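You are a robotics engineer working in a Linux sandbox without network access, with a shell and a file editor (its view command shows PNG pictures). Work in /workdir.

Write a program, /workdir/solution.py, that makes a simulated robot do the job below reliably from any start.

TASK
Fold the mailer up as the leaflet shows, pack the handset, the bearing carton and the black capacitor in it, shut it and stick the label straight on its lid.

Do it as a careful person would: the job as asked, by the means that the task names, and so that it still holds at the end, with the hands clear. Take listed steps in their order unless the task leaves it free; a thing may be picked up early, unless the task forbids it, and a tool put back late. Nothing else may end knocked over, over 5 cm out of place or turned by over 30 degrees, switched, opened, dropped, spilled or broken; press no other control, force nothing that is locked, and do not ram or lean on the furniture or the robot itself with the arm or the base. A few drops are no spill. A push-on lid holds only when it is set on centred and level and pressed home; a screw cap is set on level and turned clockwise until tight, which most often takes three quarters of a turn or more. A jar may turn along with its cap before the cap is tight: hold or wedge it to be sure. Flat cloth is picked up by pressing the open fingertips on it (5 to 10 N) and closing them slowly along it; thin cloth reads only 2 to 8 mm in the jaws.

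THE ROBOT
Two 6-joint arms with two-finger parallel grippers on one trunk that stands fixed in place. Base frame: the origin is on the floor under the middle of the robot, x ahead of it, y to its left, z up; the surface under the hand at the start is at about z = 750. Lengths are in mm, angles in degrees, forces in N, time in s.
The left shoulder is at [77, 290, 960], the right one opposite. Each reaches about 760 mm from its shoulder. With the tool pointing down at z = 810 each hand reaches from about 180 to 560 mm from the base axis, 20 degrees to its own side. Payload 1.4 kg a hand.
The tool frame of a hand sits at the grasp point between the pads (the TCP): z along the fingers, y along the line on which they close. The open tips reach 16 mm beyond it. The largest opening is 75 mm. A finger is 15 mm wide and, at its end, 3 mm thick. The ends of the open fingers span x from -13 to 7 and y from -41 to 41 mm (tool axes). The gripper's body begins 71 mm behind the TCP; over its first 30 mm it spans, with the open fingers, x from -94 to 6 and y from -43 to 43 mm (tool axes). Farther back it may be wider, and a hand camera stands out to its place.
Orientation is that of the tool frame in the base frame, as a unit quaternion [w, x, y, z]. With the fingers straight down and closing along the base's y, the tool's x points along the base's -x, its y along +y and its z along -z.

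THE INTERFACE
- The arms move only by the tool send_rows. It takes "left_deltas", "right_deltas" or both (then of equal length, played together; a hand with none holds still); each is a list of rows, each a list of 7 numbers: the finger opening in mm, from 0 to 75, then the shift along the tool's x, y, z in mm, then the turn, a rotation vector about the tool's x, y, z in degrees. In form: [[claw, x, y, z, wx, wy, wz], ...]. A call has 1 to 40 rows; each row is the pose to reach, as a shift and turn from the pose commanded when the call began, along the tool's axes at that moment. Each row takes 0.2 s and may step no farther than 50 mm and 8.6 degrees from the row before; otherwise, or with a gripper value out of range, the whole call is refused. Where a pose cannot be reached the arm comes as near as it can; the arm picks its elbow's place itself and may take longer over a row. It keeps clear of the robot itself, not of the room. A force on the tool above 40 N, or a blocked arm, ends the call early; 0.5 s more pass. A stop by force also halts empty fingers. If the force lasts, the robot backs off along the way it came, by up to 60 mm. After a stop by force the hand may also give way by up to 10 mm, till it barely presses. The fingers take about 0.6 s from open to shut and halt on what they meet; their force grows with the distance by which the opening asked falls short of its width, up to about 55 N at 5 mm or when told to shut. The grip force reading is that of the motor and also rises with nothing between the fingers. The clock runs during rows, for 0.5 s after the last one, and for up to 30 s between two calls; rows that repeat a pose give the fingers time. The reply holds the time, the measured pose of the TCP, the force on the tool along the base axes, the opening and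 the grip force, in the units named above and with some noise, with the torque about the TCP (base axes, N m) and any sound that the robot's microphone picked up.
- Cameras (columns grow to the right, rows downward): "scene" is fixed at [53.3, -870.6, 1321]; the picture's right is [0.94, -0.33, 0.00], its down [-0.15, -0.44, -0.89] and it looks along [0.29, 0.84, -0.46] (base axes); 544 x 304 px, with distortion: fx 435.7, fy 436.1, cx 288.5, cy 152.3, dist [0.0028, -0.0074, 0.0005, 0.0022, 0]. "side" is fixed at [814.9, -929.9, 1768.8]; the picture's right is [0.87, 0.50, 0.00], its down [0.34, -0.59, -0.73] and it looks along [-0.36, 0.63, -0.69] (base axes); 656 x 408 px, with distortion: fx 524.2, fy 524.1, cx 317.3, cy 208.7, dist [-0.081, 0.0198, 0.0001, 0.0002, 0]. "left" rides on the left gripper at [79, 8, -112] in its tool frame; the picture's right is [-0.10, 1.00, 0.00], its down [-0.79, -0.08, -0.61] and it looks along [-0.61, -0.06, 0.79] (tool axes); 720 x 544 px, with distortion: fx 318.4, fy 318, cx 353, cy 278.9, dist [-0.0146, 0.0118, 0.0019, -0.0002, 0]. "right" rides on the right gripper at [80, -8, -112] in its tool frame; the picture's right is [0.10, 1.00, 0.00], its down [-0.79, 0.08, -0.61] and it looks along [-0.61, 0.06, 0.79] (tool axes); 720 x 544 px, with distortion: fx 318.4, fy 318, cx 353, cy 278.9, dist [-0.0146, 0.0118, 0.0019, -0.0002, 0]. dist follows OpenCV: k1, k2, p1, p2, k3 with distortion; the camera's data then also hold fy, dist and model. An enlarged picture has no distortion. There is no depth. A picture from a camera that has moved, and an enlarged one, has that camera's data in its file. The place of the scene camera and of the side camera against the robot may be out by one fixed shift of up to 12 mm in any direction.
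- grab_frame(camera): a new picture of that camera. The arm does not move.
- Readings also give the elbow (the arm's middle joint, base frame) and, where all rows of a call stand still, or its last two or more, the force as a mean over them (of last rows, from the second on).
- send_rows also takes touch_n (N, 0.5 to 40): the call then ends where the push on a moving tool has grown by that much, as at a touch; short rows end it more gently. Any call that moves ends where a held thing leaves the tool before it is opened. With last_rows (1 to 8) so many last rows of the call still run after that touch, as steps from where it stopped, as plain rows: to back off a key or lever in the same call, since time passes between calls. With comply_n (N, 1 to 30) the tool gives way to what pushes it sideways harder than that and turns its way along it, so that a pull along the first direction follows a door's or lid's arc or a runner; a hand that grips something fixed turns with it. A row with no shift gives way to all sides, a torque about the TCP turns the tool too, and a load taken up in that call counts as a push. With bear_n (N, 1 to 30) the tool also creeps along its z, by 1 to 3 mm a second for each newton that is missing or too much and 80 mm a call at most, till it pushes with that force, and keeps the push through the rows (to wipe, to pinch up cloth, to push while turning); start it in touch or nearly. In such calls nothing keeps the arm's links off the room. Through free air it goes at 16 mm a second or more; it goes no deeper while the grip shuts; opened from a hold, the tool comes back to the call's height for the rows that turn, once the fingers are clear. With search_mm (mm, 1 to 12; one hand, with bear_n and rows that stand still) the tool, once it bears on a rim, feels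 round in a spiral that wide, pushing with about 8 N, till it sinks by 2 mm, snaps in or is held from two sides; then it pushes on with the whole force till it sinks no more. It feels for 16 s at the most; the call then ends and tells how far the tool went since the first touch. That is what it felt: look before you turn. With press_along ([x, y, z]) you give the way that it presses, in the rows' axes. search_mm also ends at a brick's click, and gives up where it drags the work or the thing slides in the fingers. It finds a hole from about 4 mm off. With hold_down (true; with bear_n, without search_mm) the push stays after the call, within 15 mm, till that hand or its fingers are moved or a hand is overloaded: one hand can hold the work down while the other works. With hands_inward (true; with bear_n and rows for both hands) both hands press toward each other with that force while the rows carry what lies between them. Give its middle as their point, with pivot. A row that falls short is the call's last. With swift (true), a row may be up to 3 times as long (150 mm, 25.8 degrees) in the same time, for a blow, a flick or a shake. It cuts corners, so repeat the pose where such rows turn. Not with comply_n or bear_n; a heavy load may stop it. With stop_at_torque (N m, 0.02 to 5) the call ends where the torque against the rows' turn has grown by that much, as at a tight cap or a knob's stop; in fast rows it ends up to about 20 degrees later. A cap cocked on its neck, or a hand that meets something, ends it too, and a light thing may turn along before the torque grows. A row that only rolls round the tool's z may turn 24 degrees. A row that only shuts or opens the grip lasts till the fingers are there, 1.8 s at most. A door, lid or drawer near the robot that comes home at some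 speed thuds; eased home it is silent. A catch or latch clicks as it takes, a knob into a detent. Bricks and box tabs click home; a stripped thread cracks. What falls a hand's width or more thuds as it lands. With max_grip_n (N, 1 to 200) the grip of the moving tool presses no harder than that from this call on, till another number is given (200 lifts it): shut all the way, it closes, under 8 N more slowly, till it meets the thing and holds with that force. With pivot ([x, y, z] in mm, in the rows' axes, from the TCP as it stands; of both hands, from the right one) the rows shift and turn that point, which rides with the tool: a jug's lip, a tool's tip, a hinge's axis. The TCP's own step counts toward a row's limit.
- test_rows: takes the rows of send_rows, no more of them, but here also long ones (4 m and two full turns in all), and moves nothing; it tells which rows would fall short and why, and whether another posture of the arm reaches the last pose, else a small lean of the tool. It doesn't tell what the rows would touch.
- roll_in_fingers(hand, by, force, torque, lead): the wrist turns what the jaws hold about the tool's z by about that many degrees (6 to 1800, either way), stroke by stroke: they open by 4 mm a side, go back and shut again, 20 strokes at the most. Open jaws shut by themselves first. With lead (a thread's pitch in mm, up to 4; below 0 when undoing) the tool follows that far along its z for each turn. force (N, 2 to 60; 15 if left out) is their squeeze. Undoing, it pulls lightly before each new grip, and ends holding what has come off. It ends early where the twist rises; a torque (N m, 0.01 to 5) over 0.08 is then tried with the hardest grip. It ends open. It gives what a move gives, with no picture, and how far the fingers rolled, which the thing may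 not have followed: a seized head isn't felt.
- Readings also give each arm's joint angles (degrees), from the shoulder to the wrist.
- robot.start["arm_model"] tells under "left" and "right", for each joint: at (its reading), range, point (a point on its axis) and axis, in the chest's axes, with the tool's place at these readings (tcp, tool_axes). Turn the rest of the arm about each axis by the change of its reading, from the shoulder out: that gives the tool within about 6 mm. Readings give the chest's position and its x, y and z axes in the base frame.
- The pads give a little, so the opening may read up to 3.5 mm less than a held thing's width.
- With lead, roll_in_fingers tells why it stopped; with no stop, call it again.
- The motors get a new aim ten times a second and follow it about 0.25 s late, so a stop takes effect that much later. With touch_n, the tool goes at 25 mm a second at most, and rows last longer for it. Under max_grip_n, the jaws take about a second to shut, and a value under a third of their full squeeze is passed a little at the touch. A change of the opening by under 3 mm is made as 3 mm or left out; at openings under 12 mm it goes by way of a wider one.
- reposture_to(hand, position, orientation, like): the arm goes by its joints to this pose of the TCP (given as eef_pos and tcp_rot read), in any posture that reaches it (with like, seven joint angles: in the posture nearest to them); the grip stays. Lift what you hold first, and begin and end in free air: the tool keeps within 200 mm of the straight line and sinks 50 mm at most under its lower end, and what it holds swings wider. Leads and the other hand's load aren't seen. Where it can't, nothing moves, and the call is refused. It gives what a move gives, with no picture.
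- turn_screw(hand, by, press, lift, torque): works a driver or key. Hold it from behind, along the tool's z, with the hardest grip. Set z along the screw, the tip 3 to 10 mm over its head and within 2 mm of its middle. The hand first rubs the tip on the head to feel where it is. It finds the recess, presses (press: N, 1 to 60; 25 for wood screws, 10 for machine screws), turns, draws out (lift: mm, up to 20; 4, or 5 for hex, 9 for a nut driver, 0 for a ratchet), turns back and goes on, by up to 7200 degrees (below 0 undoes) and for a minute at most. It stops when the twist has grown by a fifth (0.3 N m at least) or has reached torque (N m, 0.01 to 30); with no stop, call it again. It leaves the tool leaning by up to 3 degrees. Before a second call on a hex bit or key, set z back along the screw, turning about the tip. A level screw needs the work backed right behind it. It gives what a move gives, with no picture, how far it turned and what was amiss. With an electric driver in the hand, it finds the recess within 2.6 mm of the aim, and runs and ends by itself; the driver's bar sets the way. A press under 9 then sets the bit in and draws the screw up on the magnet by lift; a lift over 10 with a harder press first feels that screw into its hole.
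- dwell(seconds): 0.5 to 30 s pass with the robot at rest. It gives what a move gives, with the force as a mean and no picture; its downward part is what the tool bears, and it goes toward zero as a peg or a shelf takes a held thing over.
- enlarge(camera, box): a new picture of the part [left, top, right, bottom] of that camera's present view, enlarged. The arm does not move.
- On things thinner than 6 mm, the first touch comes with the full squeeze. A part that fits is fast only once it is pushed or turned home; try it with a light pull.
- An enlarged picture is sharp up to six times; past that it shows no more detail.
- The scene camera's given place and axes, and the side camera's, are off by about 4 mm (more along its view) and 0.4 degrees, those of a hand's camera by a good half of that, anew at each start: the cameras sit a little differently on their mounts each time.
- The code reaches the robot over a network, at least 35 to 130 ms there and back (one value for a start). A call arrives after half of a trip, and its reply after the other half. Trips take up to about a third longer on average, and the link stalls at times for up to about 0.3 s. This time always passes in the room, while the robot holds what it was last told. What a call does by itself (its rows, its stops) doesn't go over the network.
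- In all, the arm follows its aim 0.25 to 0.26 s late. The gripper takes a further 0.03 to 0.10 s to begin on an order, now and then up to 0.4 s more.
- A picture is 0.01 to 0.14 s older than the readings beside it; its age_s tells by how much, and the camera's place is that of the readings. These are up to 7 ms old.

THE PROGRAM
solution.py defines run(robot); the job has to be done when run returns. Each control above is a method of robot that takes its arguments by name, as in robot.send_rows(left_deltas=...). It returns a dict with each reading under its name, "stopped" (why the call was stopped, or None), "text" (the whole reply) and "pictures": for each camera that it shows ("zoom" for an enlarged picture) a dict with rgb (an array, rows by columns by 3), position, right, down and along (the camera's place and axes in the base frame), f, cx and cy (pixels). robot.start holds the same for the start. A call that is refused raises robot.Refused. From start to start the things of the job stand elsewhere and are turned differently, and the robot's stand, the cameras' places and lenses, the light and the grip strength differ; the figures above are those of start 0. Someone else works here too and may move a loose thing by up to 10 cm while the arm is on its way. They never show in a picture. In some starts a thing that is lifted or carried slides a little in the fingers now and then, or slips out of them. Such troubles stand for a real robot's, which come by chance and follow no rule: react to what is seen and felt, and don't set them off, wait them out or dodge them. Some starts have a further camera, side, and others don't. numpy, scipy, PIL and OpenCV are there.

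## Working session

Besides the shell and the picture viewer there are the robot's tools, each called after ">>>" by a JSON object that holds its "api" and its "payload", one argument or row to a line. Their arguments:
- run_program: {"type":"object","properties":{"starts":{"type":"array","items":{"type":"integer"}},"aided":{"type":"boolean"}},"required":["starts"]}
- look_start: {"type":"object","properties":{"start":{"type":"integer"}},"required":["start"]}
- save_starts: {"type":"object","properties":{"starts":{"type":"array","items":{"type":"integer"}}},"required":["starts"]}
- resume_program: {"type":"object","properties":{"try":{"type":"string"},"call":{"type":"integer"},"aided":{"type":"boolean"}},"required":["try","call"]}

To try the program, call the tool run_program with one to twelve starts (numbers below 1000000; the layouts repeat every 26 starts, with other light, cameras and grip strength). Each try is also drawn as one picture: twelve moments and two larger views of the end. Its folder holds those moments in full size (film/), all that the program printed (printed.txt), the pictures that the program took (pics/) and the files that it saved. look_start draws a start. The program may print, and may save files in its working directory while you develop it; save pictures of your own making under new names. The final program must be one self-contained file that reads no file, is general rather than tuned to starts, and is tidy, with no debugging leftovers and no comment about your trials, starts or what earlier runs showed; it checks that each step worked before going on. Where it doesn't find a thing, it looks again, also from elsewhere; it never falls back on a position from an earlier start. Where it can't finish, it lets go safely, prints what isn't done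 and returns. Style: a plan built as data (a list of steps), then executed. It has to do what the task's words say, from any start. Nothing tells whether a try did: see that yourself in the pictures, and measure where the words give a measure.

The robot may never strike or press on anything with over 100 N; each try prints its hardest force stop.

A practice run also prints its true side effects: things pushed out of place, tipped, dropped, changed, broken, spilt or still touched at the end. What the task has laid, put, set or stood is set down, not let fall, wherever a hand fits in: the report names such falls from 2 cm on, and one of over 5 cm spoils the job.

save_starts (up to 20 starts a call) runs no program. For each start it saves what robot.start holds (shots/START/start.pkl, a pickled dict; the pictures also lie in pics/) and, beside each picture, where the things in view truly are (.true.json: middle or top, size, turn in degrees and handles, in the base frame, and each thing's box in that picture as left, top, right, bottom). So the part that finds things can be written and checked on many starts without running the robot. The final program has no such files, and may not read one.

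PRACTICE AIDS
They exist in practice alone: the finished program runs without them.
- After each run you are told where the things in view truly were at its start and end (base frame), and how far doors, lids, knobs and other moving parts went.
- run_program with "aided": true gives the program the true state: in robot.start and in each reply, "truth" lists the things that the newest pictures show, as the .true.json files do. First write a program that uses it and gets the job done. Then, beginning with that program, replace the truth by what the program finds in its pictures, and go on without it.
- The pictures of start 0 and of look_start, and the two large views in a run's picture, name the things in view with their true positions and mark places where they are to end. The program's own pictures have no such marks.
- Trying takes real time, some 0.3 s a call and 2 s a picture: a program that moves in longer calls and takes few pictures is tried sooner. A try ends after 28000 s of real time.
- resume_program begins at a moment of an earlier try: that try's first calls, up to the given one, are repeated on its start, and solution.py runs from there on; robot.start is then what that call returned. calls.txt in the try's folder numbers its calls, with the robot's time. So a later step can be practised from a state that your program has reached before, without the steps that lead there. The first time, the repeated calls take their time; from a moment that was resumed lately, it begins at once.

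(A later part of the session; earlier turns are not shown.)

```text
truly, parts that move: mailer left lid wing turns from 90 (shut) to 0 (open) degrees: 0 at the start, -9 to 156.1 on the way, 91.1 at the end; mailer left back ear turns from 90 (shut) to 0 (open) degrees: 0 at the start, -16.8 to 154 on the way, 89.5 at the end; mailer left inner wall turns from 90 (shut) to 0 (open) degrees: -0 at the start, -0 to 107 on the way, 91.4 at the end; mailer left wall top turns from 90 (shut) to 0 (open) degrees: -0 at the start, -0 to 100.7 on the way, 87.9 at the end; mailer left outer wall turns from 90 (shut) to 0 (open) degrees: 0 at the start, -0.4 to 90.4 on the way, 89.6 at the end; mailer tuck flap turns from 90 (shut) to 0 (open) degrees: -0 at the start, -0 to 115.1 on the way, 88.1 at the end; mailer lid turns from 90 (shut) to 0 (open) degrees: -0 at the start, -5 to 91.5 on the way, 91.5 at the end; mailer front wall turns from 90 (shut) to 0 (open) degrees: 0 at the start, -6.4 to 144 on the way, 89.4 at the end
Trying to lift the lid off the board: the mailer is not where it should be
Trying to lift the lid off the board: the mailer is not where it should be
The mailer is folded, packed, shut and labelled.

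start 323: the program ran to its end; ended at 1058 s after 1181 calls; force stops 0; side effects: none; picture: runs/102_start323/film.png
truly, at the start (base frame, mm): mailer middle [337.0, 60.0, 763.0], turned -90.0 degrees; handset middle [429.0, 310.0, 770.0], turned -55.0 degrees; mailer inside top [341.0, 60.0, 764.0], turned -90.0 degrees; bearing carton middle [250.0, 394.0, 770.0], turned -24.0 degrees; black capacitor middle [382.0, 426.0, 771.0], turned 103.0 degrees; label middle [377.0, -260.0, 837.0], turned -90.0 degrees; mailer right front ear middle [252.0, -48.0, 763.0], turned to -0.0 degrees (shut 90.0, open 0.0); mailer front wall middle [250.0, 60.0, 763.0], turned to 0.0 degrees (shut 90.0, open 0.0); mailer right outer wall middle [337.0, -57.0, 763.0], turned to 0.0 degrees (shut 90.0, open 0.0); mailer right wall top middle [337.0, -90.0, 763.0], turned to -0.0 degrees (shut 90.0, open 0.0); mailer right inner wall middle [337.0, -123.0, 763.0], turned to -0.0 degrees (shut 90.0, open 0.0); mailer left inner wall middle [337.0, 243.0, 763.0], turned to -0.0 degrees (shut 90.0, open 0.0); mailer right back ear middle [422.0, -48.0, 763.0], turned to 0.0 degrees (shut 90.0, open 0.0); mailer back wall middle [424.0, 60.0, 763.0], turned to -0.0 degrees (shut 90.0, open 0.0); packing board middle [419.0, 60.0, 756.0], turned -90.0 degrees; mailer left front ear middle [252.0, 168.0, 763.0], turned to -0.0 degrees (shut 90.0, open 0.0)
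truly, at the end (base frame, mm): mailer middle [433.0, 2.0, 763.0], turned -90.0 degrees; handset middle [435.0, 3.0, 772.0], turned -90.0 degrees; mailer inside top [437.0, 2.0, 764.0], turned -90.0 degrees; bearing carton middle [432.0, -47.0, 772.0], turned -84.0 degrees; black capacitor middle [431.0, 48.0, 773.0], turned -6.0 degrees; label middle [431.0, -17.0, 824.0], turned -90.0 degrees; label feeder middle [410.0, -260.0, 799.0], turned -90.0 degrees; new armature middle [469.0, -660.0, 828.0], turned -90.0 degrees; mailer right wall top middle [434.0, -81.0, 825.0], turned to 88.1 degrees (shut 90.0, open 0.0); wooden armature block middle [469.0, -660.0, 762.0], turned -90.0 degrees; mailer left wall top middle [432.0, 86.0, 825.0], turned to 87.5 degrees (shut 90.0, open 0.0); mailer right front ear middle [402.0, -82.0, 793.0], turned to 89.5 degrees (shut 90.0, open 0.0); mailer left front ear middle [401.0, 86.0, 793.0], turned to 89.5 degrees (shut 90.0, open 0.0); mailer right outer wall middle [434.0, -84.0, 794.0], turned to 89.6 degrees (shut 90.0, open 0.0); mailer left outer wall middle [432.0, 88.0, 794.0], turned to 89.6 degrees (shut 90.0, open 0.0); mailer right inner wall middle [434.0, -79.0, 795.0], turned to 91.7 degrees (shut 90.0, open 0.0)
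truly, parts that move: mailer right front ear turns from 90 (shut) to 0 (open) degrees: -0 at the start, -1 to 150.6 on the way, 89.5 at the end; mailer front wall turns from 90 (shut) to 0 (open) degrees: 0 at the start, -6 to 143.4 on the way, 89.4 at the end; mailer right outer wall turns from 90 (shut) to 0 (open) degrees: 0 at the start, 0 to 90.4 on the way, 89.6 at the end; mailer right wall top turns from 90 (shut) to 0 (open) degrees: -0 at the start, -0 to 101 on the way, 88.1 at the end; mailer right inner wall turns from 90 (shut) to 0 (open) degrees: -0 at the start, -0 to 108.6 on the way, 91.7 at the end; mailer left inner wall turns from 90 (shut) to 0 (open) degrees: -0 at the start, -0 to 107.6 on the way, 91.8 at the end; mailer right back ear turns from 90 (shut) to 0 (open) degrees: 0 at the start, -4.7 to 154.9 on the way, 89.5 at the end; mailer back wall turns from 90 (shut) to 0 (open) degrees: -0 at the start, -0.1 to 92.9 on the way, 90.7 at the end
The mailer is folded, packed, shut and labelled.

start 366: the program ran to its end; ended at 994 s after 1140 calls; force stops 0; side effects: none; picture: runs/102_start366/film.png
truly, at the start (base frame, mm): mailer middle [437.0, 60.0, 763.0], turned -90.0 degrees; handset middle [535.0, 362.0, 770.0], turned 74.0 degrees; mailer inside top [441.0, 60.0, 764.0], turned -90.0 degrees; bearing carton middle [411.0, 329.0, 770.0], turned -4.0 degrees; black capacitor middle [346.0, 245.0, 771.0], turned -116.0 degrees; label middle [477.0, -260.0, 837.0], turned -90.0 degrees; mailer left inner wall middle [437.0, 243.0, 763.0], turned to -0.0 degrees (shut 90.0, open 0.0); mailer left wall top middle [437.0, 210.0, 763.0], turned to -0.0 degrees (shut 90.0, open 0.0); mailer left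 front ear middle [352.0, 168.0, 763.0], turned to -0.0 degrees (shut 90.0, open 0.0); mailer left outer wall middle [437.0, 177.0, 763.0], turned to 0.0 degrees (shut 90.0, open 0.0); label feeder middle [510.0, -260.0, 799.0], turned -90.0 degrees; mailer left back ear middle [522.0, 168.0, 763.0], turned to 0.0 degrees (shut 90.0, open 0.0); mailer front wall middle [350.0, 60.0, 763.0], turned to 0.0 degrees (shut 90.0, open 0.0); mailer right inner wall middle [437.0, -123.0, 763.0], turned to -0.0 degrees (shut 90.0, open 0.0); mailer left lid wing middle [611.0, 161.0, 763.0], turned to 0.0 degrees (shut 90.0, open 0.0); mailer back wall middle [524.0, 60.0, 763.0], turned to -0.0 degrees (shut 90.0, open 0.0)
truly, at the end (base frame, mm): mailer middle [418.0, -2.0, 763.0], turned -91.0 degrees; handset middle [416.0, 2.0, 772.0], turned 88.0 degrees; mailer inside top [422.0, -2.0, 764.0], turned -91.0 degrees; bearing carton middle [420.0, -46.0, 772.0], turned 6.0 degrees; black capacitor middle [417.0, 46.0, 773.0], turned -7.0 degrees; label middle [415.0, -23.0, 824.0], turned -92.0 degrees; label feeder middle [510.0, -260.0, 799.0], turned -90.0 degrees; mailer right wall top middle [417.0, -86.0, 825.0], turned to 88.5 degrees (shut 90.0, open 0.0); mailer left wall top middle [420.0, 81.0, 825.0], turned to 87.8 degrees (shut 90.0, open 0.0); mailer right front ear middle [385.0, -85.0, 793.0], turned to 89.5 degrees (shut 90.0, open 0.0); mailer left front ear middle [388.0, 82.0, 793.0], turned to 89.5 degrees (shut 90.0, open 0.0); mailer right outer wall middle [417.0, -88.0, 794.0], turned to 89.6 degrees (shut 90.0, open 0.0); mailer left outer wall middle [420.0, 84.0, 794.0], turned to 89.6 degrees (shut 90.0, open 0.0); mailer right inner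 wall middle [417.0, -83.0, 795.0], turned to 91.3 degrees (shut 90.0, open 0.0); mailer right lid wing middle [417.0, -80.0, 800.0], turned to 88.6 degrees (shut 90.0, open 0.0); mailer left inner wall middle [420.0, 79.0, 795.0], turned to 91.6 degrees (shut 90.0, open 0.0)
truly, parts that move: mailer left inner wall turns from 90 (shut) to 0 (open) degrees: -0 at the start, -0 to 107.8 on the way, 91.6 at the end; mailer left wall top turns from 90 (shut) to 0 (open) degrees: -0 at the start, -0 to 103 on the way, 87.8 at the end; mailer left front ear turns from 90 (shut) to 0 (open) degrees: -0 at the start, -5.7 to 156.6 on the way, 89.5 at the end; mailer left outer wall turns from 90 (shut) to 0 (open) degrees: 0 at the start, -0.3 to 90.4 on the way, 89.6 at the end; mailer left back ear turns from 90 (shut) to 0 (open) degrees: 0 at the start, -16.4 to 151.9 on the way, 89.5 at the end; mailer front wall turns from 90 (shut) to 0 (open) degrees: 0 at the start, -6.6 to 142.7 on the way, 89.4 at the end; mailer right inner wall turns from 90 (shut) to 0 (open) degrees: -0 at the start, -0 to 107.8 on the way, 91.3 at the end; mailer left lid wing turns from 90 (shut) to 0 (open) degrees: 0 at the start, -9.4 to 156.7 on the way, 90.8 at the end
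The mailer is folded, packed, shut and labelled.

start 382: the program ran to its end; ended at 1084 s after 1213 calls; force stops 0; side effects: none; picture: runs/102_start382/film.png
truly, at the start (base frame, mm): mailer middle [387.0, 10.0, 763.0], turned -90.0 degrees; handset middle [479.0, 260.0, 770.0], turned -55.0 degrees; mailer inside top [391.0, 10.0, 764.0], turned -90.0 degrees; bearing carton middle [272.0, 365.0, 770.0], turned 15.0 degrees; black capacitor middle [281.0, 225.0, 771.0], turned 5.0 degrees; label middle [427.0, -310.0, 837.0], turned -90.0 degrees; mailer right front ear middle [302.0, -98.0, 763.0], turned to -0.0 degrees (shut 90.0, open 0.0); mailer left inner wall middle [387.0, 193.0, 763.0], turned to -0.0 degrees (shut 90.0, open 0.0); mailer left wall top middle [387.0, 160.0, 763.0], turned to -0.0 degrees (shut 90.0, open 0.0); mailer front wall middle [300.0, 10.0, 763.0], turned to 0.0 degrees (shut 90.0, open 0.0); mailer left front ear middle [302.0, 118.0, 763.0], turned to -0.0 degrees (shut 90.0, open 0.0); mailer left outer wall middle [387.0, 127.0, 763.0], turned to 0.0 degrees (shut 90.0, open 0.0); mailer right outer wall middle [387.0, -107.0, 763.0], turned to 0.0 degrees (shut 90.0, open 0.0); mailer right wall top middle [387.0, -140.0, 763.0], turned to -0.0 degrees (shut 90.0, open 0.0); mailer right inner wall middle [387.0, -173.0, 763.0], turned to -0.0 degrees (shut 90.0, open 0.0); mailer left back ear middle [472.0, 118.0, 763.0], turned to 0.0 degrees (shut 90.0, open 0.0)
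truly, at the end (base frame, mm): mailer middle [424.0, 0.0, 763.0], turned -90.0 degrees; handset middle [426.0, 4.0, 772.0], turned 90.0 degrees; mailer inside top [428.0, 0.0, 764.0], turned -90.0 degrees; bearing carton middle [424.0, -44.0, 772.0], turned -83.0 degrees; black capacitor middle [426.0, 48.0, 773.0], turned -7.0 degrees; label middle [420.0, -26.0, 824.0], turned -90.0 degrees; label feeder middle [460.0, -310.0, 799.0], turned -90.0 degrees; mailer right wall top middle [424.0, -84.0, 825.0], turned to 87.8 degrees (shut 90.0, open 0.0); mailer left wall top middle [424.0, 84.0, 825.0], turned to 87.5 degrees (shut 90.0, open 0.0); mailer right front ear middle [392.0, -84.0, 793.0], turned to 89.5 degrees (shut 90.0, open 0.0); mailer left front ear middle [392.0, 83.0, 793.0], turned to 89.5 degrees (shut 90.0, open 0.0); mailer right outer wall middle [424.0, -86.0, 794.0], turned to 89.6 degrees (shut 90.0, open 0.0); mailer left outer wall middle [424.0, 86.0, 794.0], turned to 89.6 degrees (shut 90.0, open 0.0); mailer right inner wall middle [424.0, -81.0, 795.0], turned to 91.9 degrees (shut 90.0, open 0.0); mailer right lid wing middle [424.0, -78.0, 800.0], turned to 88.6 degrees (shut 90.0, open 0.0); mailer left inner wall middle [424.0, 81.0, 795.0], turned to 91.8 degrees (shut 90.0, open 0.0)
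truly, parts that move: mailer right front ear turns from 90 (shut) to 0 (open) degrees: -0 at the start, -0.9 to 152.4 on the way, 89.5 at the end; mailer left inner wall turns from 90 (shut) to 0 (open) degrees: -0 at the start, -0 to 108.2 on the way, 91.8 at the end; mailer left wall top turns from 90 (shut) to 0 (open) degrees: -0 at the start, -0 to 95.5 on the way, 87.5 at the end; mailer front wall turns from 90 (shut) to 0 (open) degrees: 0 at the start, -6.1 to 145.6 on the way, 89.4 at the end; mailer left front ear turns from 90 (shut) to 0 (open) degrees: -0 at the start, -9.1 to 151.8 on the way, 89.5 at the end; mailer left outer wall turns from 90 (shut) to 0 (open) degrees: 0 at the start, -0.3 to 90.5 on the way, 89.6 at the end; mailer right outer wall turns from 90 (shut) to 0 (open) degrees: 0 at the start, 0 to 90.4 on the way, 89.6 at the end; mailer right wall top turns from 90 (shut) to 0 (open) degrees: -0 at the start, -0 to 100.9 on the way, 87.8 at the end
The mailer is folded, packed, shut and labelled.

start 374: the program ran to its end; ended at 1047 s after 1190 calls; force stops 0; side effects: none; picture: runs/102_start374/film.png
truly, at the start (base frame, mm): mailer middle [465.0, -100.0, 763.0], turned -54.0 degrees; handset middle [456.0, 294.0, 770.0], turned -12.0 degrees; mailer inside top [468.0, -97.0, 764.0], turned -54.0 degrees; bearing carton middle [353.0, 157.0, 770.0], turned -61.0 degrees; black capacitor middle [438.0, 197.0, 771.0], turned -100.0 degrees; label middle [477.0, -410.0, 837.0], turned -90.0 degrees; mailer front wall middle [395.0, -151.0, 763.0], turned to 0.0 degrees (shut 90.0, open 0.0); mailer left front ear middle [332.0, -63.0, 763.0], turned to -0.0 degrees (shut 90.0, open 0.0);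 mailer right front ear middle [460.0, -238.0, 763.0], turned to -0.0 degrees (shut 90.0, open 0.0); mailer left outer wall middle [396.0, -5.0, 763.0], turned to 0.0 degrees (shut 90.0, open 0.0); mailer left wall top middle [376.0, 21.0, 763.0], turned to -0.0 degrees (shut 90.0, open 0.0); mailer left inner wall middle [357.0, 48.0, 763.0], turned to -0.0 degrees (shut 90.0, open 0.0); mailer right outer wall middle [534.0, -194.0, 763.0], turned to 0.0 degrees (shut 90.0, open 0.0); packing board middle [519.0, -90.0, 756.0], turned -90.0 degrees; mailer right wall top middle [554.0, -221.0, 763.0], turned to -0.0 degrees (shut 90.0, open 0.0); mailer back wall middle [535.0, -48.0, 763.0], turned to -0.0 degrees (shut 90.0, open 0.0)
truly, at the end (base frame, mm): mailer middle [440.0, -29.0, 763.0], turned -94.0 degrees; handset middle [437.0, -26.0, 772.0], turned -95.0 degrees; mailer inside top [444.0, -30.0, 764.0], turned -94.0 degrees; bearing carton middle [432.0, -75.0, 772.0], turned 2.0 degrees; black capacitor middle [445.0, 17.0, 773.0], turned -11.0 degrees; label middle [437.0, -50.0, 824.0], turned -94.0 degrees; label feeder middle [510.0, -410.0, 799.0], turned -90.0 degrees; mailer right wall top middle [434.0, -113.0, 825.0], turned to 87.8 degrees (shut 90.0, open 0.0); mailer right front ear middle [402.0, -110.0, 793.0], turned to 89.5 degrees (shut 90.0, open 0.0); mailer right outer wall middle [433.0, -115.0, 794.0], turned to 89.6 degrees (shut 90.0, open 0.0); mailer right inner wall middle [434.0, -110.0, 795.0], turned to 91.9 degrees (shut 90.0, open 0.0); mailer right lid wing middle [434.0, -107.0, 800.0], turned to 88.7 degrees (shut 90.0, open 0.0); mailer right back ear middle [464.0, -115.0, 792.0], turned to 89.5 degrees (shut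 90.0, open 0.0); mailer left wall top middle [446.0, 54.0, 825.0], turned to 87.7 degrees (shut 90.0, open 0.0); mailer left front ear middle [414.0, 56.0, 793.0], turned to 89.5 degrees (shut 90.0, open 0.0); mailer left outer wall middle [446.0, 56.0, 794.0], turned to 89.6 degrees (shut 90.0, open 0.0)
truly, parts that move: mailer front wall turns from 90 (shut) to 0 (open) degrees: 0 at the start, -5.7 to 143.2 on the way, 89.4 at the end; mailer left front ear turns from 90 (shut) to 0 (open) degrees: -0 at the start, -6.3 to 154.1 on the way, 89.5 at the end; mailer right front ear turns from 90 (shut) to 0 (open) degrees: -0 at the start, -6.3 to 155.2 on the way, 89.5 at the end; mailer left outer wall turns from 90 (shut) to 0 (open) degrees: 0 at the start, -0.1 to 90.4 on the way, 89.6 at the end; mailer left wall top turns from 90 (shut) to 0 (open) degrees: -0 at the start, -0 to 102.1 on the way, 87.7 at the end; mailer left inner wall turns from 90 (shut) to 0 (open) degrees: -0 at the start, -0 to 106.8 on the way, 91.7 at the end; mailer right outer wall turns from 90 (shut) to 0 (open) degrees: 0 at the start, 0 to 90.4 on the way, 89.6 at the end; mailer right wall top turns from 90 (shut) to 0 (open) degrees: -0 at the start, -0 to 101.3 on the way, 87.8 at the end
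The mailer is folded, packed, shut and labelled.

start 386: the program ran to its end; ended at 798 s after 888 calls; force stops 0; side effects: none; picture: runs/102_start386/film.png
truly, at the start (base frame, mm): mailer middle [487.0, 10.0, 763.0], turned -90.0 degrees; handset middle [495.0, 398.0, 770.0], turned 19.0 degrees; mailer inside top [491.0, 10.0, 764.0], turned -90.0 degrees; bearing carton middle [465.0, 266.0, 770.0], turned -137.0 degrees; black capacitor middle [544.0, 308.0, 771.0], turned -45.0 degrees; label middle [527.0, -310.0, 837.0], turned -90.0 degrees; label feeder middle [560.0, -310.0, 799.0], turned -90.0 degrees; mailer right inner wall middle [487.0, -173.0, 763.0], turned to -0.0 degrees (shut 90.0, open 0.0); mailer right front ear middle [402.0, -98.0, 763.0], turned to -0.0 degrees (shut 90.0, open 0.0); mailer right wall top middle [487.0, -140.0, 763.0], turned to -0.0 degrees (shut 90.0, open 0.0); mailer right outer wall middle [487.0, -107.0, 763.0], turned to 0.0 degrees (shut 90.0, open 0.0)
truly, at the end (base frame, mm): mailer middle [430.0, 72.0, 763.0], turned -90.0 degrees; handset middle [495.0, 398.0, 770.0], turned 19.0 degrees; mailer inside top [434.0, 72.0, 764.0], turned -90.0 degrees; bearing carton middle [409.0, 292.0, 770.0], turned -180.0 degrees; black capacitor middle [544.0, 308.0, 771.0], turned -45.0 degrees; label middle [527.0, -310.0, 837.0], turned -90.0 degrees; mailer left lid wing middle [482.0, 173.0, 881.0], turned to 1.7 degrees (shut 90.0, open 0.0); mailer left wall top middle [430.0, 156.0, 825.0], turned to 87.7 degrees (shut 90.0, open 0.0); label feeder middle [560.0, -310.0, 799.0], turned -90.0 degrees; mailer left front ear middle [399.0, 156.0, 792.0], turned to 89.5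 degrees (shut 90.0, open 0.0); mailer left outer wall middle [430.0, 158.0, 794.0], turned to 89.6 degrees (shut 90.0, open 0.0); mailer left inner wall middle [430.0, 153.0, 795.0], turned to 92.0 degrees (shut 90.0, open 0.0); mailer left back ear middle [462.0, 155.0, 793.0], turned to 89.5 degrees (shut 90.0, open 0.0); mailer tuck flap middle [475.0, 72.0, 962.0], turned to -0.0 degrees (shut 90.0, open 0.0); mailer front wall middle [374.0, 72.0, 794.0], turned to 89.9 degrees (shut 90.0, open 0.0); mailer lid middle [483.0, 72.0, 880.0], turned to 7.1 degrees (shut 90.0, open 0.0)
truly, parts that move: mailer right inner wall turns from 90 (shut) to 0 (open) degrees: -0 at the start, -0 to 58.1 on the way, 32.3 at the end; mailer right front ear turns from 90 (shut) to 0 (open) degrees: -0 at the start, -1 to 147.8 on the way, 87.3 at the end; mailer right wall top turns from 90 (shut) to 0 (open) degrees: -0 at the start, -0 to 101.2 on the way, 59.2 at the end; mailer right outer wall turns from 90 (shut) to 0 (open) degrees: 0 at the start, 0 to 90.4 on the way, 50.7 at the end; mailer right back ear turns from 90 (shut) to 0 (open) degrees: 0 at the start, -1.2 to 156.5 on the way, 88.7 at the end; mailer left inner wall turns from 90 (shut) to 0 (open) degrees: -0 at the start, -0 to 107.4 on the way, 92 at the end; mailer left wall top turns from 90 (shut) to 0 (open) degrees: -0 at the start, -0 to 101.2 on the way, 87.7 at the end; mailer left front ear turns from 90 (shut) to 0 (open) degrees: -0 at the start, -5.6 to 152.7 on the way, 89.5 at the end
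Trying to clear the space: stopped in row 1 (left hand): the held thing left the tool; the commanded pose is now the measured one
Trying to fold the right ears in and roll the right wall over them: the tabs do not click into the floor
Trying to fold the right ears in and roll the right wall over them: the right hand has no room for its work
Trying to fold the right ears in and roll the right wall over them: the right hand has no room for its work
Trying to fold the right ears in and roll the right wall over them: the right hand has no room for its work
Trying to fold the right ears in and roll the right wall over them: the right hand has no room for its work
Not done: fold the right ears in and roll the right wall over them; draw the box to where it is packed; pack the bearing carton; pack the black capaci
   label-lid [  44. -382.  -43.] yaw 0 tilt 0

start 383: the program ran to its end; ended at 992 s after 1140 calls; force stops 0; side effects: none; picture: runs/102_start383/film.png
truly, at the start (base frame, mm): mailer middle [437.0, -90.0, 763.0], turned -90.0 degrees; handset middle [433.0, 202.0, 770.0], turned -135.0 degrees; mailer inside top [441.0, -90.0, 764.0], turned -90.0 degrees; bearing carton middle [314.0, 151.0, 770.0], turned -101.0 degrees; black capacitor middle [448.0, 286.0, 771.0], turned -33.0 degrees; label middle [477.0, -410.0, 837.0], turned -90.0 degrees; mailer front wall middle [350.0, -90.0, 763.0], turned to 0.0 degrees (shut 90.0, open 0.0); mailer right front ear middle [352.0, -198.0, 763.0], turned to -0.0 degrees (shut 90.0, open 0.0); mailer left front ear middle [352.0, 18.0, 763.0], turned to -0.0 degrees (shut 90.0, open 0.0); mailer left inner wall middle [437.0, 93.0, 763.0], turned to -0.0 degrees (shut 90.0,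 open 0.0); mailer left wall top middle [437.0, 60.0, 763.0], turned to -0.0 degrees (shut 90.0, open 0.0); mailer right outer wall middle [437.0, -207.0, 763.0], turned to 0.0 degrees (shut 90.0, open 0.0); mailer left outer wall middle [437.0, 27.0, 763.0], turned to 0.0 degrees (shut 90.0, open 0.0); mailer right wall top middle [437.0, -240.0, 763.0], turned to -0.0 degrees (shut 90.0, open 0.0); mailer right inner wall middle [437.0, -273.0, 763.0], turned to -0.0 degrees (shut 90.0, open 0.0); mailer right back ear middle [522.0, -198.0, 763.0], turned to 0.0 degrees (shut 90.0, open 0.0)
truly, at the end (base frame, mm): mailer middle [439.0, -34.0, 763.0], turned -89.0 degrees; handset middle [439.0, -31.0, 772.0], turned -90.0 degrees; mailer inside top [443.0, -34.0, 764.0], turned -89.0 degrees; bearing carton middle [437.0, -83.0, 772.0], turned 9.0 degrees; black capacitor middle [438.0, 13.0, 773.0], turned -6.0 degrees; label middle [435.0, -58.0, 824.0], turned -90.0 degrees; label feeder middle [510.0, -410.0, 799.0], turned -90.0 degrees; mailer right wall top middle [440.0, -118.0, 825.0], turned to 88.1 degrees (shut 90.0, open 0.0); mailer right front ear middle [409.0, -118.0, 793.0], turned to 89.5 degrees (shut 90.0, open 0.0); mailer right outer wall middle [440.0, -120.0, 794.0], turned to 89.6 degrees (shut 90.0, open 0.0); mailer right lid wing middle [440.0, -112.0, 800.0], turned to 88.5 degrees (shut 90.0, open 0.0); mailer right inner wall middle [440.0, -115.0, 795.0], turned to 91.7 degrees (shut 90.0, open 0.0); mailer right back ear middle [471.0, -118.0, 792.0], turned to 89.5 degrees (shut 90.0, open 0.0); mailer left wall top middle [439.0, 50.0, 825.0], turned to 87.8 degrees (shut 90.0, open 0.0); mailer left front ear middle [407.0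, 49.0, 793.0], turned to 89.5 degrees (shut 90.0, open 0.0); mailer left outer wall middle [439.0, 52.0, 794.0], turned to 89.6 degrees (shut 90.0, open 0.0)
truly, parts that move: mailer front wall turns from 90 (shut) to 0 (open) degrees: 0 at the start, -6.1 to 144 on the way, 89.2 at the end; mailer right front ear turns from 90 (shut) to 0 (open) degrees: -0 at the start, -0.9 to 155.2 on the way, 89.5 at the end; mailer left front ear turns from 90 (shut) to 0 (open) degrees: -0 at the start, -6.8 to 151.2 on the way, 89.5 at the end; mailer left inner wall turns from 90 (shut) to 0 (open) degrees: -0 at the start, -0 to 108.1 on the way, 91.6 at the end; mailer left wall top turns from 90 (shut) to 0 (open) degrees: -0 at the start, -0 to 103.6 on the way, 87.8 at the end; mailer right outer wall turns from 90 (shut) to 0 (open) degrees: 0 at the start, 0 to 90.4 on the way, 89.6 at the end; mailer left outer wall turns from 90 (shut) to 0 (open) degrees: 0 at the start, -0.3 to 90.4 on the way, 89.6 at the end; mailer right wall top turns from 90 (shut) to 0 (open) degrees: -0 at the start, -0 to 102.5 on the way, 88.1 at the end
The mailer is folded, packed, shut and labelled.

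start 368: the program ran to its end; ended at 992 s after 1178 calls; force stops 0; side effects: none; picture: runs/102_start368/film.png
truly, at the start (base frame, mm): mailer middle [437.0, 10.0, 763.0], turned -90.0 degrees; handset middle [420.0, 396.0, 770.0], turned -44.0 degrees; mailer inside top [441.0, 10.0, 764.0], turned -90.0 degrees; bearing carton middle [320.0, 214.0, 770.0], turned 106.0 degrees; black capacitor middle [486.0, 304.0, 771.0], turned -36.0 degrees; label middle [477.0, -310.0, 837.0], turned -90.0 degrees; mailer right front ear middle [352.0, -98.0, 763.0], turned to -0.0 degrees (shut 90.0, open 0.0); mailer front wall middle [350.0, 10.0, 763.0], turned to 0.0 degrees (shut 90.0, open 0.0); mailer left front ear middle [352.0, 118.0, 763.0], turned to -0.0 degrees (shut 90.0, open 0.0); mailer right outer wall middle [437.0, -107.0, 763.0], turned to 0.0 degrees (shut 90.0, open 0.0); mailer right wall top middle [437.0, -140.0, 763.0], turned to -0.0 degrees (shut 90.0, open 0.0); mailer right inner wall middle [437.0, -173.0, 763.0], turned to -0.0 degrees (shut 90.0, open 0.0); mailer left inner wall middle [437.0, 193.0, 763.0], turned to -0.0 degrees (shut 90.0, open 0.0); mailer left wall top middle [437.0, 160.0, 763.0], turned to -0.0 degrees (shut 90.0, open 0.0); mailer left outer wall middle [437.0, 127.0, 763.0], turned to 0.0 degrees (shut 90.0, open 0.0); mailer right back ear middle [522.0, -98.0, 763.0], turned to 0.0 degrees (shut 90.0, open 0.0)
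truly, at the end (base frame, mm): mailer middle [429.0, 1.0, 763.0], turned -89.0 degrees; handset middle [429.0, 5.0, 772.0], turned -91.0 degrees; mailer inside top [433.0, 1.0, 764.0], turned -89.0 degrees; bearing carton middle [425.0, -43.0, 772.0], turned -173.0 degrees; black capacitor middle [432.0, 49.0, 773.0], turned -7.0 degrees; label middle [425.0, -22.0, 824.0], turned -90.0 degrees; label feeder middle [510.0, -310.0, 799.0], turned -90.0 degrees; mailer right wall top middle [430.0, -83.0, 825.0], turned to 87.9 degrees (shut 90.0, open 0.0); mailer left wall top middle [428.0, 85.0, 825.0], turned to 87.7 degrees (shut 90.0, open 0.0); mailer right front ear middle [399.0, -83.0, 793.0], turned to 89.5 degrees (shut 90.0, open 0.0); mailer left front ear middle [396.0, 84.0, 793.0], turned to 89.5 degrees (shut 90.0, open 0.0); mailer right outer wall middle [430.0, -85.0, 794.0], turned to 89.6 degrees (shut 90.0, open 0.0); mailer left outer wall middle [428.0, 87.0, 794.0], turned to 89.6 degrees (shut 90.0, open 0.0); mailer right inner wall middle [430.0, -80.0, 795.0], turned to 91.8 degrees (shut 90.0, open 0.0); mailer right lid wing middle [430.0, -77.0, 800.0], turned to 88.7 degrees (shut 90.0, open 0.0); mailer left inner wall middle [428.0, 82.0, 795.0], turned to 91.6 degrees (shut 90.0, open 0.0)
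truly, parts that move: mailer right front ear turns from 90 (shut) to 0 (open) degrees: -0 at the start, -1 to 153.3 on the way, 89.5 at the end; mailer front wall turns from 90 (shut) to 0 (open) degrees: 0 at the start, -6 to 143.4 on the way, 89.4 at the end; mailer left front ear turns from 90 (shut) to 0 (open) degrees: -0 at the start, -6.4 to 152.6 on the way, 89.5 at the end; mailer right outer wall turns from 90 (shut) to 0 (open) degrees: 0 at the start, 0 to 90.4 on the way, 89.6 at the end; mailer right wall top turns from 90 (shut) to 0 (open) degrees: -0 at the start, -0 to 100.9 on the way, 87.9 at the end; mailer right inner wall turns from 90 (shut) to 0 (open) degrees: -0 at the start, -0 to 108.2 on the way, 91.8 at the end; mailer left inner wall turns from 90 (shut) to 0 (open) degrees: -0 at the start, -0 to 107.6 on the way, 91.6 at the end; mailer left wall top turns from 90 (shut) to 0 (open) degrees: -0 at the start, -0 to 102.6 on the way, 87.7 at the end
The mailer is folded, packed, shut and labelled.
```

```bash
cd /workdir; sync; for s in 300 386; do echo "#### $s"; sed -n '/== 29 roll_side/,$p' runs/102_start$s/detail.txt | cut -c1-230 | head -42; done
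```

```text
#### 300
#### 386
```

```bash
cd /workdir; ls -ld --time-style=full-iso runs/102_start*/film.png | awk '{print $7,$9}' | cut -c1-8,19-; grep -h "^== .*roll_side" runs/102_start300/detail.txt; for s in 300 386; do echo "#### $s"; sed -n '/roll_side right/,$p' runs/102_start$s/detail.txt | cut -c1-230 | head -36; done
```

```text
00:00:00 runs/102_start300/film.png
00:00:00 runs/102_start306/film.png
00:00:00 runs/102_start309/film.png
00:00:00 runs/102_start323/film.png
00:00:00 runs/102_start366/film.png
00:00:00 runs/102_start368/film.png
00:00:00 runs/102_start374/film.png
00:00:00 runs/102_start382/film.png
00:00:00 runs/102_start383/film.png
00:00:00 runs/102_start386/film.png
== 20 roll_side left (call 407)
== 28 roll_side right (call 572)
#### 300
== 28 roll_side right (call 572)
   MOVED 577 mailer [411.  78. 763.] -> [411.  79. 778.] yaw -90.0 tilt 10
   [584 t551 tilt 57.0 lack 0.2] M [423.7  76.3 778.7] yaw -0.3 (true [424.2  76.2 779. ] -0 tilt 10) front 89/90 back 87/88 lid 10/9 LFE 90/90 LBE 92/90 LO 89/90 LT 90/88 LI 84/92 RFE 88/88 RBE 91/?
   MOVED 591 mailer [410.  79. 778.] -> [409.  80. 764.] yaw -90.0 tilt 1
   [598 t567 rolling] M [422.   77.4 762.8] yaw 0.2 (true [422.2  77.2 765. ] -0 tilt 2) front 89/90 back 87/? lid 10/? LFE 90/90 LBE 92/? LO 91/90 LT 90/88 LI 84/92 RFE 88/90 RBE 91/? RO 90/90 RT 21/25 RI 21/13
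   [598 ] r tip(m) [ -2.  -68.4  97.2] miss [3.5 2.4 2.3] F [-1.6 -4.   1.3] w 0.0
   [600 ] r tip(m) [ -2.2 -71.8  98.3] miss [  2.1 -17.1  -5.4] F [-2.8 -2.   0. ] w 52.3
   [602 ] r tip(m) [ -4.5 -62.   77.5] miss [  4.5 -13.5   0.5] F [-1.  -0.7  1.3] w 52.3
   [604 ] r tip(m) [ -1.9 -62.8  73.2] miss [ 1.8 -7.4 -9.5] F [-4.6 -4.3 10.3] w 52.3
   [606 ] r tip(m) [ -0.7 -64.4  71. ] miss [  0.5  -3.  -19.7] F [-7.5 -6.1 14.2] w 48.2
   [608 ] r tip(m) [  1.8 -67.2  67.5] miss [ -2.1  -1.6 -28.9] F [-7.9 -5.4 16.5] w 38.6
   [615 t581 squeezed] M [422.   77.4 762.8] yaw 0.2 (true [424.2  78.2 763. ] 1 tilt 0) front 89/87 back 87/? lid 10/? LFE 90/90 LBE 92/? LO 91/? LT 90/88 LI 84/92 RFE 88/89 RBE 91/98 RO 90/88 RT 90/96 RI 90/8
   [615 ] r tip(m) [ 17.  -77.7  66.5] miss [-17.4  -5.8 -39.3] F [-3.8 -1.3 10.3] w 0.0
   [618 t587 slid] M [422.   77.4 762.8] yaw 0.2 (true [424.2  78.2 763. ] 1 tilt 0) front 89/87 back 87/? lid 10/? LFE 90/90 LBE 92/? LO 91/90 LT 90/88 LI 84/92 RFE 88/89 RBE 91/90 RO 90/89 RT 90/101 RI 90/52
   [618 ] r tip(m) [  2.5 -54.7   8.9] miss [ -2.4 -23.1   4.1] F [0.8 2.7 8.2] w 0.0
   [627 t595 squeezed] M [422.   77.4 762.8] yaw 0.2 (true [422.2  75.2 763. ] -0 tilt 0) front 89/87 back 87/? lid 10/? LFE 90/90 LBE 92/? LO 91/90 LT 90/88 LI 84/92 RFE 88/89 RBE 91/90 RO 90/89 RT 90/101 RI 90/58
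   [627 ] r tip(m) [  1.  -69.2  31.4] miss [-1.1 -8.6 -4.3] F [0.1 0.9 0.5] w 0.0
   [630 t602 slid] M [422.   77.4 762.8] yaw 0.2 (true [421.2  75.2 763. ] 1 tilt 0) front 89/87 back 87/? lid 10/? LFE 90/90 LBE 92/? LO 91/90 LT 90/88 LI 84/92 RFE 88/89 RBE 91/90 RO 90/89 RT 90/100 RI 90/54
   [630 ] r tip(m) [ -4.  -57.1   4.6] miss [  4.1 -12.1   8.4] F [-2.3 -0.5 15.1] w 0.0
   [639 t611 squeezed] M [422.   77.4 762.8] yaw 0.2 (true [421.2  74.2 763. ] -0 tilt 0) front 89/87 back 87/? lid 10/? LFE 90/90 LBE 92/? LO 91/90 LT 90/88 LI 84/92 RFE 88/89 RBE 91/90 RO 90/89 RT 90/100 RI 90/54
   [639 ] r tip(m) [ -0.4 -63.7  26.9] miss [ 0.3 -5.5  0.1] F [0.4 0.5 1.4] w 0.0
   [642 t617 slid] M [422.   77.4 762.8] yaw 0.2 (true [421.2  74.2 763. ] -0 tilt 0) front 89/87 back 87/? lid 10/? LFE 90/90 LBE 92/? LO 91/90 LT 90/88 LI 84/92 RFE 88/89 RBE 91/90 RO 90/89 RT 90/100 RI 90/57
   [642 ] r tip(m) [ -4.8 -59.5   5.2] miss [ 4.9 -4.2  7.8] F [-1.1 -1.  10.8] w 0.0
   [651 t625 squeezed] M [422.   77.4 762.8] yaw 0.2 (true [421.2  74.2 764. ] -0 tilt 1) front 89/87 back 87/? lid 10/? LFE 90/90 LBE 92/? LO 91/90 LT 90/88 LI 84/92 RFE 88/89 RBE 91/90 RO 90/89 RT 90/97 RI 90/50
   [651 ] r tip(m) [ -0.1 -58.9  29. ] miss [ 0.  -4.8 -1.9] F [0.8 0.6 1.2] w 0.0
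   [654 t633 slid] M [422.   77.4 762.8] yaw 0.2 (true [420.2  74.2 763. ] -0 tilt 0) front 89/87 back 87/? lid 10/? LFE 90/90 LBE 92/? LO 91/90 LT 90/88 LI 84/92 RFE 88/89 RBE 91/90 RO 90/89 RT 90/100 RI 90/58
   [654 ] r tip(m) [ -8.3 -61.2   3.8] miss [8.4 2.3 9.2] F [-4.5 -2.8 21.3] w 0.0
FAILED Trouble('the tabs do not click into the floor') ['roll_side:2267', 'seat_tabs:2192']
   [660 ] l tip(m) [-59.4  26.3  35.9] miss [ 1.9  3.8 -1.3] F [ 1.2 -2.2  0.1] w 1.7
   [660 ] r tip(m) [ -0.8 -53.9  29. ] miss [ 0.7 -5.   2. ] F [ 0.9  2.2 -0.8] w 15.8
   [663 t639 fail] M [422.   77.4 762.8] yaw 0.2 (true [420.2  73.2 763. ] -0 tilt 0) front 89/87 back 87/? lid 10/? LFE 90/90 LBE 92/? LO 91/90 LT 90/88 LI 84/92 RFE 88/89 RBE 91/90 RO 90/89 RT 90/99 RI 90/53
Trying to fold the right ears in and roll the right wall over them: the tabs do not click into the floor
   [685 t654 recovered] M [419.5  74.7 762.6] yaw 0.1 (true [420.2  74.2 763. ] -0 tilt 0) front 89/? back 87/? lid 10/7 LFE 90/90 LBE 92/? LO 91/? LT 90/88 LI 84/? RFE 75/88 RBE 67/? RO 51/52 RT 18/59 RI 71/33
== 22 hold_box left (call 685)
   [698 t665 real 18 cpu 0] M [418.8  76.4 762.6] yaw 0.6 (true [419.2  74.2 763. ] 1 tilt 0) front 91/90 back 87/89 lid 10/? LFE 90/90 LBE 92/90 LO 91/90 LT 90/88 LI 84/92 RFE 75/88 RBE 67/? RO 51/? RT 18/? RI 71/33
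== 23 shift_box left place_off_feeder (call 698)
#### 386
== 28 roll_side right (call 606)
   [618 t578 tilt 57.0 lack 49.1] M [435.4  80.4 764.9] yaw -1.3 (true [434.7  80.8 765. ] -1 tilt 1) front 89/90 back 88/88 lid 9/8 LFE 89/90 LBE 90/90 LO 89/90 LT 90/88 LI 82/92 RFE 85/86 RBE 92/?
   [623 t580 tilt 82.0 lack 25.3] M [435.2  81.3 771.5] yaw -1.2 (true [434.7  81.8 771. ] -1 tilt 6) front 89/90 back 88/88 lid 9/8 LFE 89/90 LBE 90/90 LO 87/90 LT 90/88 LI 82/92 RFE 85/86 RBE 92/?
   [632 t583 tilt 107.0 lack -3.5] M [436.2  81.7 782.3] yaw -1.0 (true [435.7  81.8 783. ] -1 tilt 11) front 89/90 back 88/88 lid 9/8 LFE 89/90 LBE 90/90 LO 85/90 LT 90/88 LI 82/92 RFE 85/86 RBE 92/?
   MOVED 639 mailer [434.  81. 783.] -> [439.  64. 765.] yaw -92.0 tilt 2
   [644 t598 rolling] M [440.1  65.2 762.7] yaw -1.5 (true [441.6  64.8 765. ] -2 tilt 2) front 88/90 back 88/? lid 9/? LFE 89/90 LBE 90/? LO 91/90 LT 90/88 LI 82/92 RFE 85/90 RBE 92/? RO 90/90 RT 21/40 RI 21/12
   [644 ] r tip(m) [ -7.9 -57.7  93.9] miss [3.3 0.5 5.5] F [ 0.1 -1.5  0.1] w 0.0
   [646 ] r tip(m) [ -4.7 -70.   97.6] miss [  4.1 -19.   -4.7] F [-1.3 -1.4  0.7] w 51.5
   [648 ] r tip(m) [ -5.3 -61.5  76.6] miss [  4.9 -14.2   1.5] F [-2.  -1.4  1.2] w 54.5
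   [650 ] r tip(m) [ -3.7 -61.2  72.8] miss [ 3.4 -9.1 -9. ] F [-3.6 -2.9  9.3] w 54.5
   [652 ] r tip(m) [ -2.2 -64.5  69.8] miss [  2.   -3.  -18.5] F [-9.1 -7.  15.1] w 47.6
   [654 ] r tip(m) [  6.1 -68.4  67. ] miss [ -6.3  -0.3 -28.5] F [-6.8 -4.3 15. ] w 37.9
   [661 t611 squeezed] M [440.1  65.2 762.7] yaw -1.5 (true [442.6  65.8 763. ] -2 tilt 0) front 88/88 back 88/? lid 9/? LFE 89/90 LBE 90/? LO 91/? LT 90/88 LI 82/92 RFE 85/89 RBE 92/91 RO 90/88 RT 90/98 RI 90/7
   [661 ] r tip(m) [ 23.5 -76.2  65.7] miss [-24.   -6.7 -38.6] F [ 0.  -1.6  7.2] w 0.0
   [664 t617 slid] M [440.1  65.2 762.7] yaw -1.5 (true [442.6  64.8 763. ] -2 tilt 0) front 88/88 back 88/? lid 9/? LFE 89/90 LBE 90/? LO 91/90 LT 90/88 LI 82/92 RFE 85/89 RBE 92/89 RO 90/89 RT 90/101 RI 90/52
   [664 ] r tip(m) [  2.6 -54.1   7.9] miss [ -3.2 -22.    5.1] F [-0.3  3.7  8.6] w 0.0
   [673 t626 squeezed] M [440.1  65.2 762.7] yaw -1.5 (true [440.6  60.8 763. ] -3 tilt 0) front 88/88 back 88/? lid 9/? LFE 89/90 LBE 90/? LO 91/90 LT 90/88 LI 82/92 RFE 85/89 RBE 92/90 RO 90/89 RT 90/101 RI 90/55
   [673 ] r tip(m) [  1.1 -68.3  30.4] miss [-1.5 -7.9 -3.4] F [-0.3 -1.   1.4] w 0.0
   [676 t633 slid] M [440.1  65.2 762.7] yaw -1.5 (true [440.6  60.8 763. ] -3 tilt 0) front 88/88 back 88/? lid 9/? LFE 89/90 LBE 90/? LO 91/90 LT 90/88 LI 82/92 RFE 85/89 RBE 92/90 RO 90/89 RT 90/100 RI 90/54
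   [676 ] r tip(m) [ -4.  -58.6   4.3] miss [ 3.8 -9.7  8.7] F [-2.9 -0.3 17.9] w 0.0
   [685 t641 squeezed] M [440.1  65.2 762.7] yaw -1.5 (true [440.6  59.8 763. ] -3 tilt 0) front 88/88 back 88/? lid 9/? LFE 89/90 LBE 90/? LO 91/90 LT 90/88 LI 82/92 RFE 85/89 RBE 92/89 RO 90/89 RT 90/100 RI 90/49
   [685 ] r tip(m) [  1.3 -63.7  30.2] miss [-1.6 -4.5 -3.1] F [-1.3  0.3  0.9] w 0.0
   [688 t647 slid] M [440.1  65.2 762.7] yaw -1.5 (true [440.6  59.8 763. ] -3 tilt 0) front 88/88 back 88/? lid 9/? LFE 89/90 LBE 90/? LO 91/90 LT 90/88 LI 82/92 RFE 85/90 RBE 92/90 RO 90/89 RT 90/101 RI 90/56
   [688 ] r tip(m) [ -4.8 -61.7   4.8] miss [ 4.8 -2.1  8.2] F [-2.3 -1.3 11.4] w 0.0
   [697 t655 squeezed] M [440.1  65.2 762.7] yaw -1.5 (true [440.6  58.8 763. ] -3 tilt 0) front 88/88 back 88/? lid 9/? LFE 89/90 LBE 90/? LO 91/90 LT 90/88 LI 82/92 RFE 85/89 RBE 92/89 RO 90/89 RT 90/96 RI 90/48
   [697 ] r tip(m) [  0.8 -59.   29.6] miss [-1.  -4.7 -2.5] F [0.7 0.3 1.2] w 0.0
   [700 t664 slid] M [440.1  65.2 762.7] yaw -1.5 (true [440.6  58.8 763. ] -3 tilt 0) front 88/88 back 88/? lid 9/? LFE 89/90 LBE 90/? LO 91/90 LT 90/88 LI 82/92 RFE 85/90 RBE 92/90 RO 90/89 RT 90/100 RI 90/58
   [700 ] r tip(m) [ -8.3 -63.7   3.4] miss [8.4 4.5 9.6] F [-4.8 -2.1 22.1] w 0.0
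FAILED Trouble('the tabs do not click into the floor') ['roll_side:2267', 'seat_tabs:2192']
   [706 ] l tip(m) [-55.   27.2  41.9] miss [-0.1  6.2 -3. ] F [-1.7 -1.3  1.7] w 1.8
   [706 ] r tip(m) [  1.4 -54.9  30.1] miss [-1.6 -4.1  0.9] F [ 0.   0.9 -2.1] w 16.0
   [709 t670 fail] M [440.1  65.2 762.7] yaw -1.5 (true [439.6  57.8 763. ] -3 tilt 0) front 88/88 back 88/? lid 9/? LFE 89/90 LBE 90/? LO 91/90 LT 90/88 LI 82/92 RFE 85/89 RBE 92/89 RO 90/89 RT 90/97 RI 90/51
Trying to fold the right ears in and roll the right wall over them: the tabs do not click into the floor
   [731 t685 recovered] M [439.9  57.7 762.6] yaw -3.5 (true [439.6  57.8 763. ] -3 tilt 0) front 88/? back 86/? lid 9/7 LFE 89/90 LBE 90/? LO 91/? LT 90/88 LI 82/? RFE 82/86 RBE 58/? RO 51/52 RT 19/59 RI 70/32
== 22 hold_box left (call 731)
   [744 t696 real 18 cpu 0] M [438.3  59.2 762.6] yaw -2.7 (true [438.6  57.8 763. ] -3 tilt 0) front 95/89 back 86/88 lid 9/? LFE 89/90 LBE 90/90 LO 91/90 LT 90/88 LI 82/92 RFE 82/87 RBE 58/? RO 51/? RT 19/? RI 70/32
```

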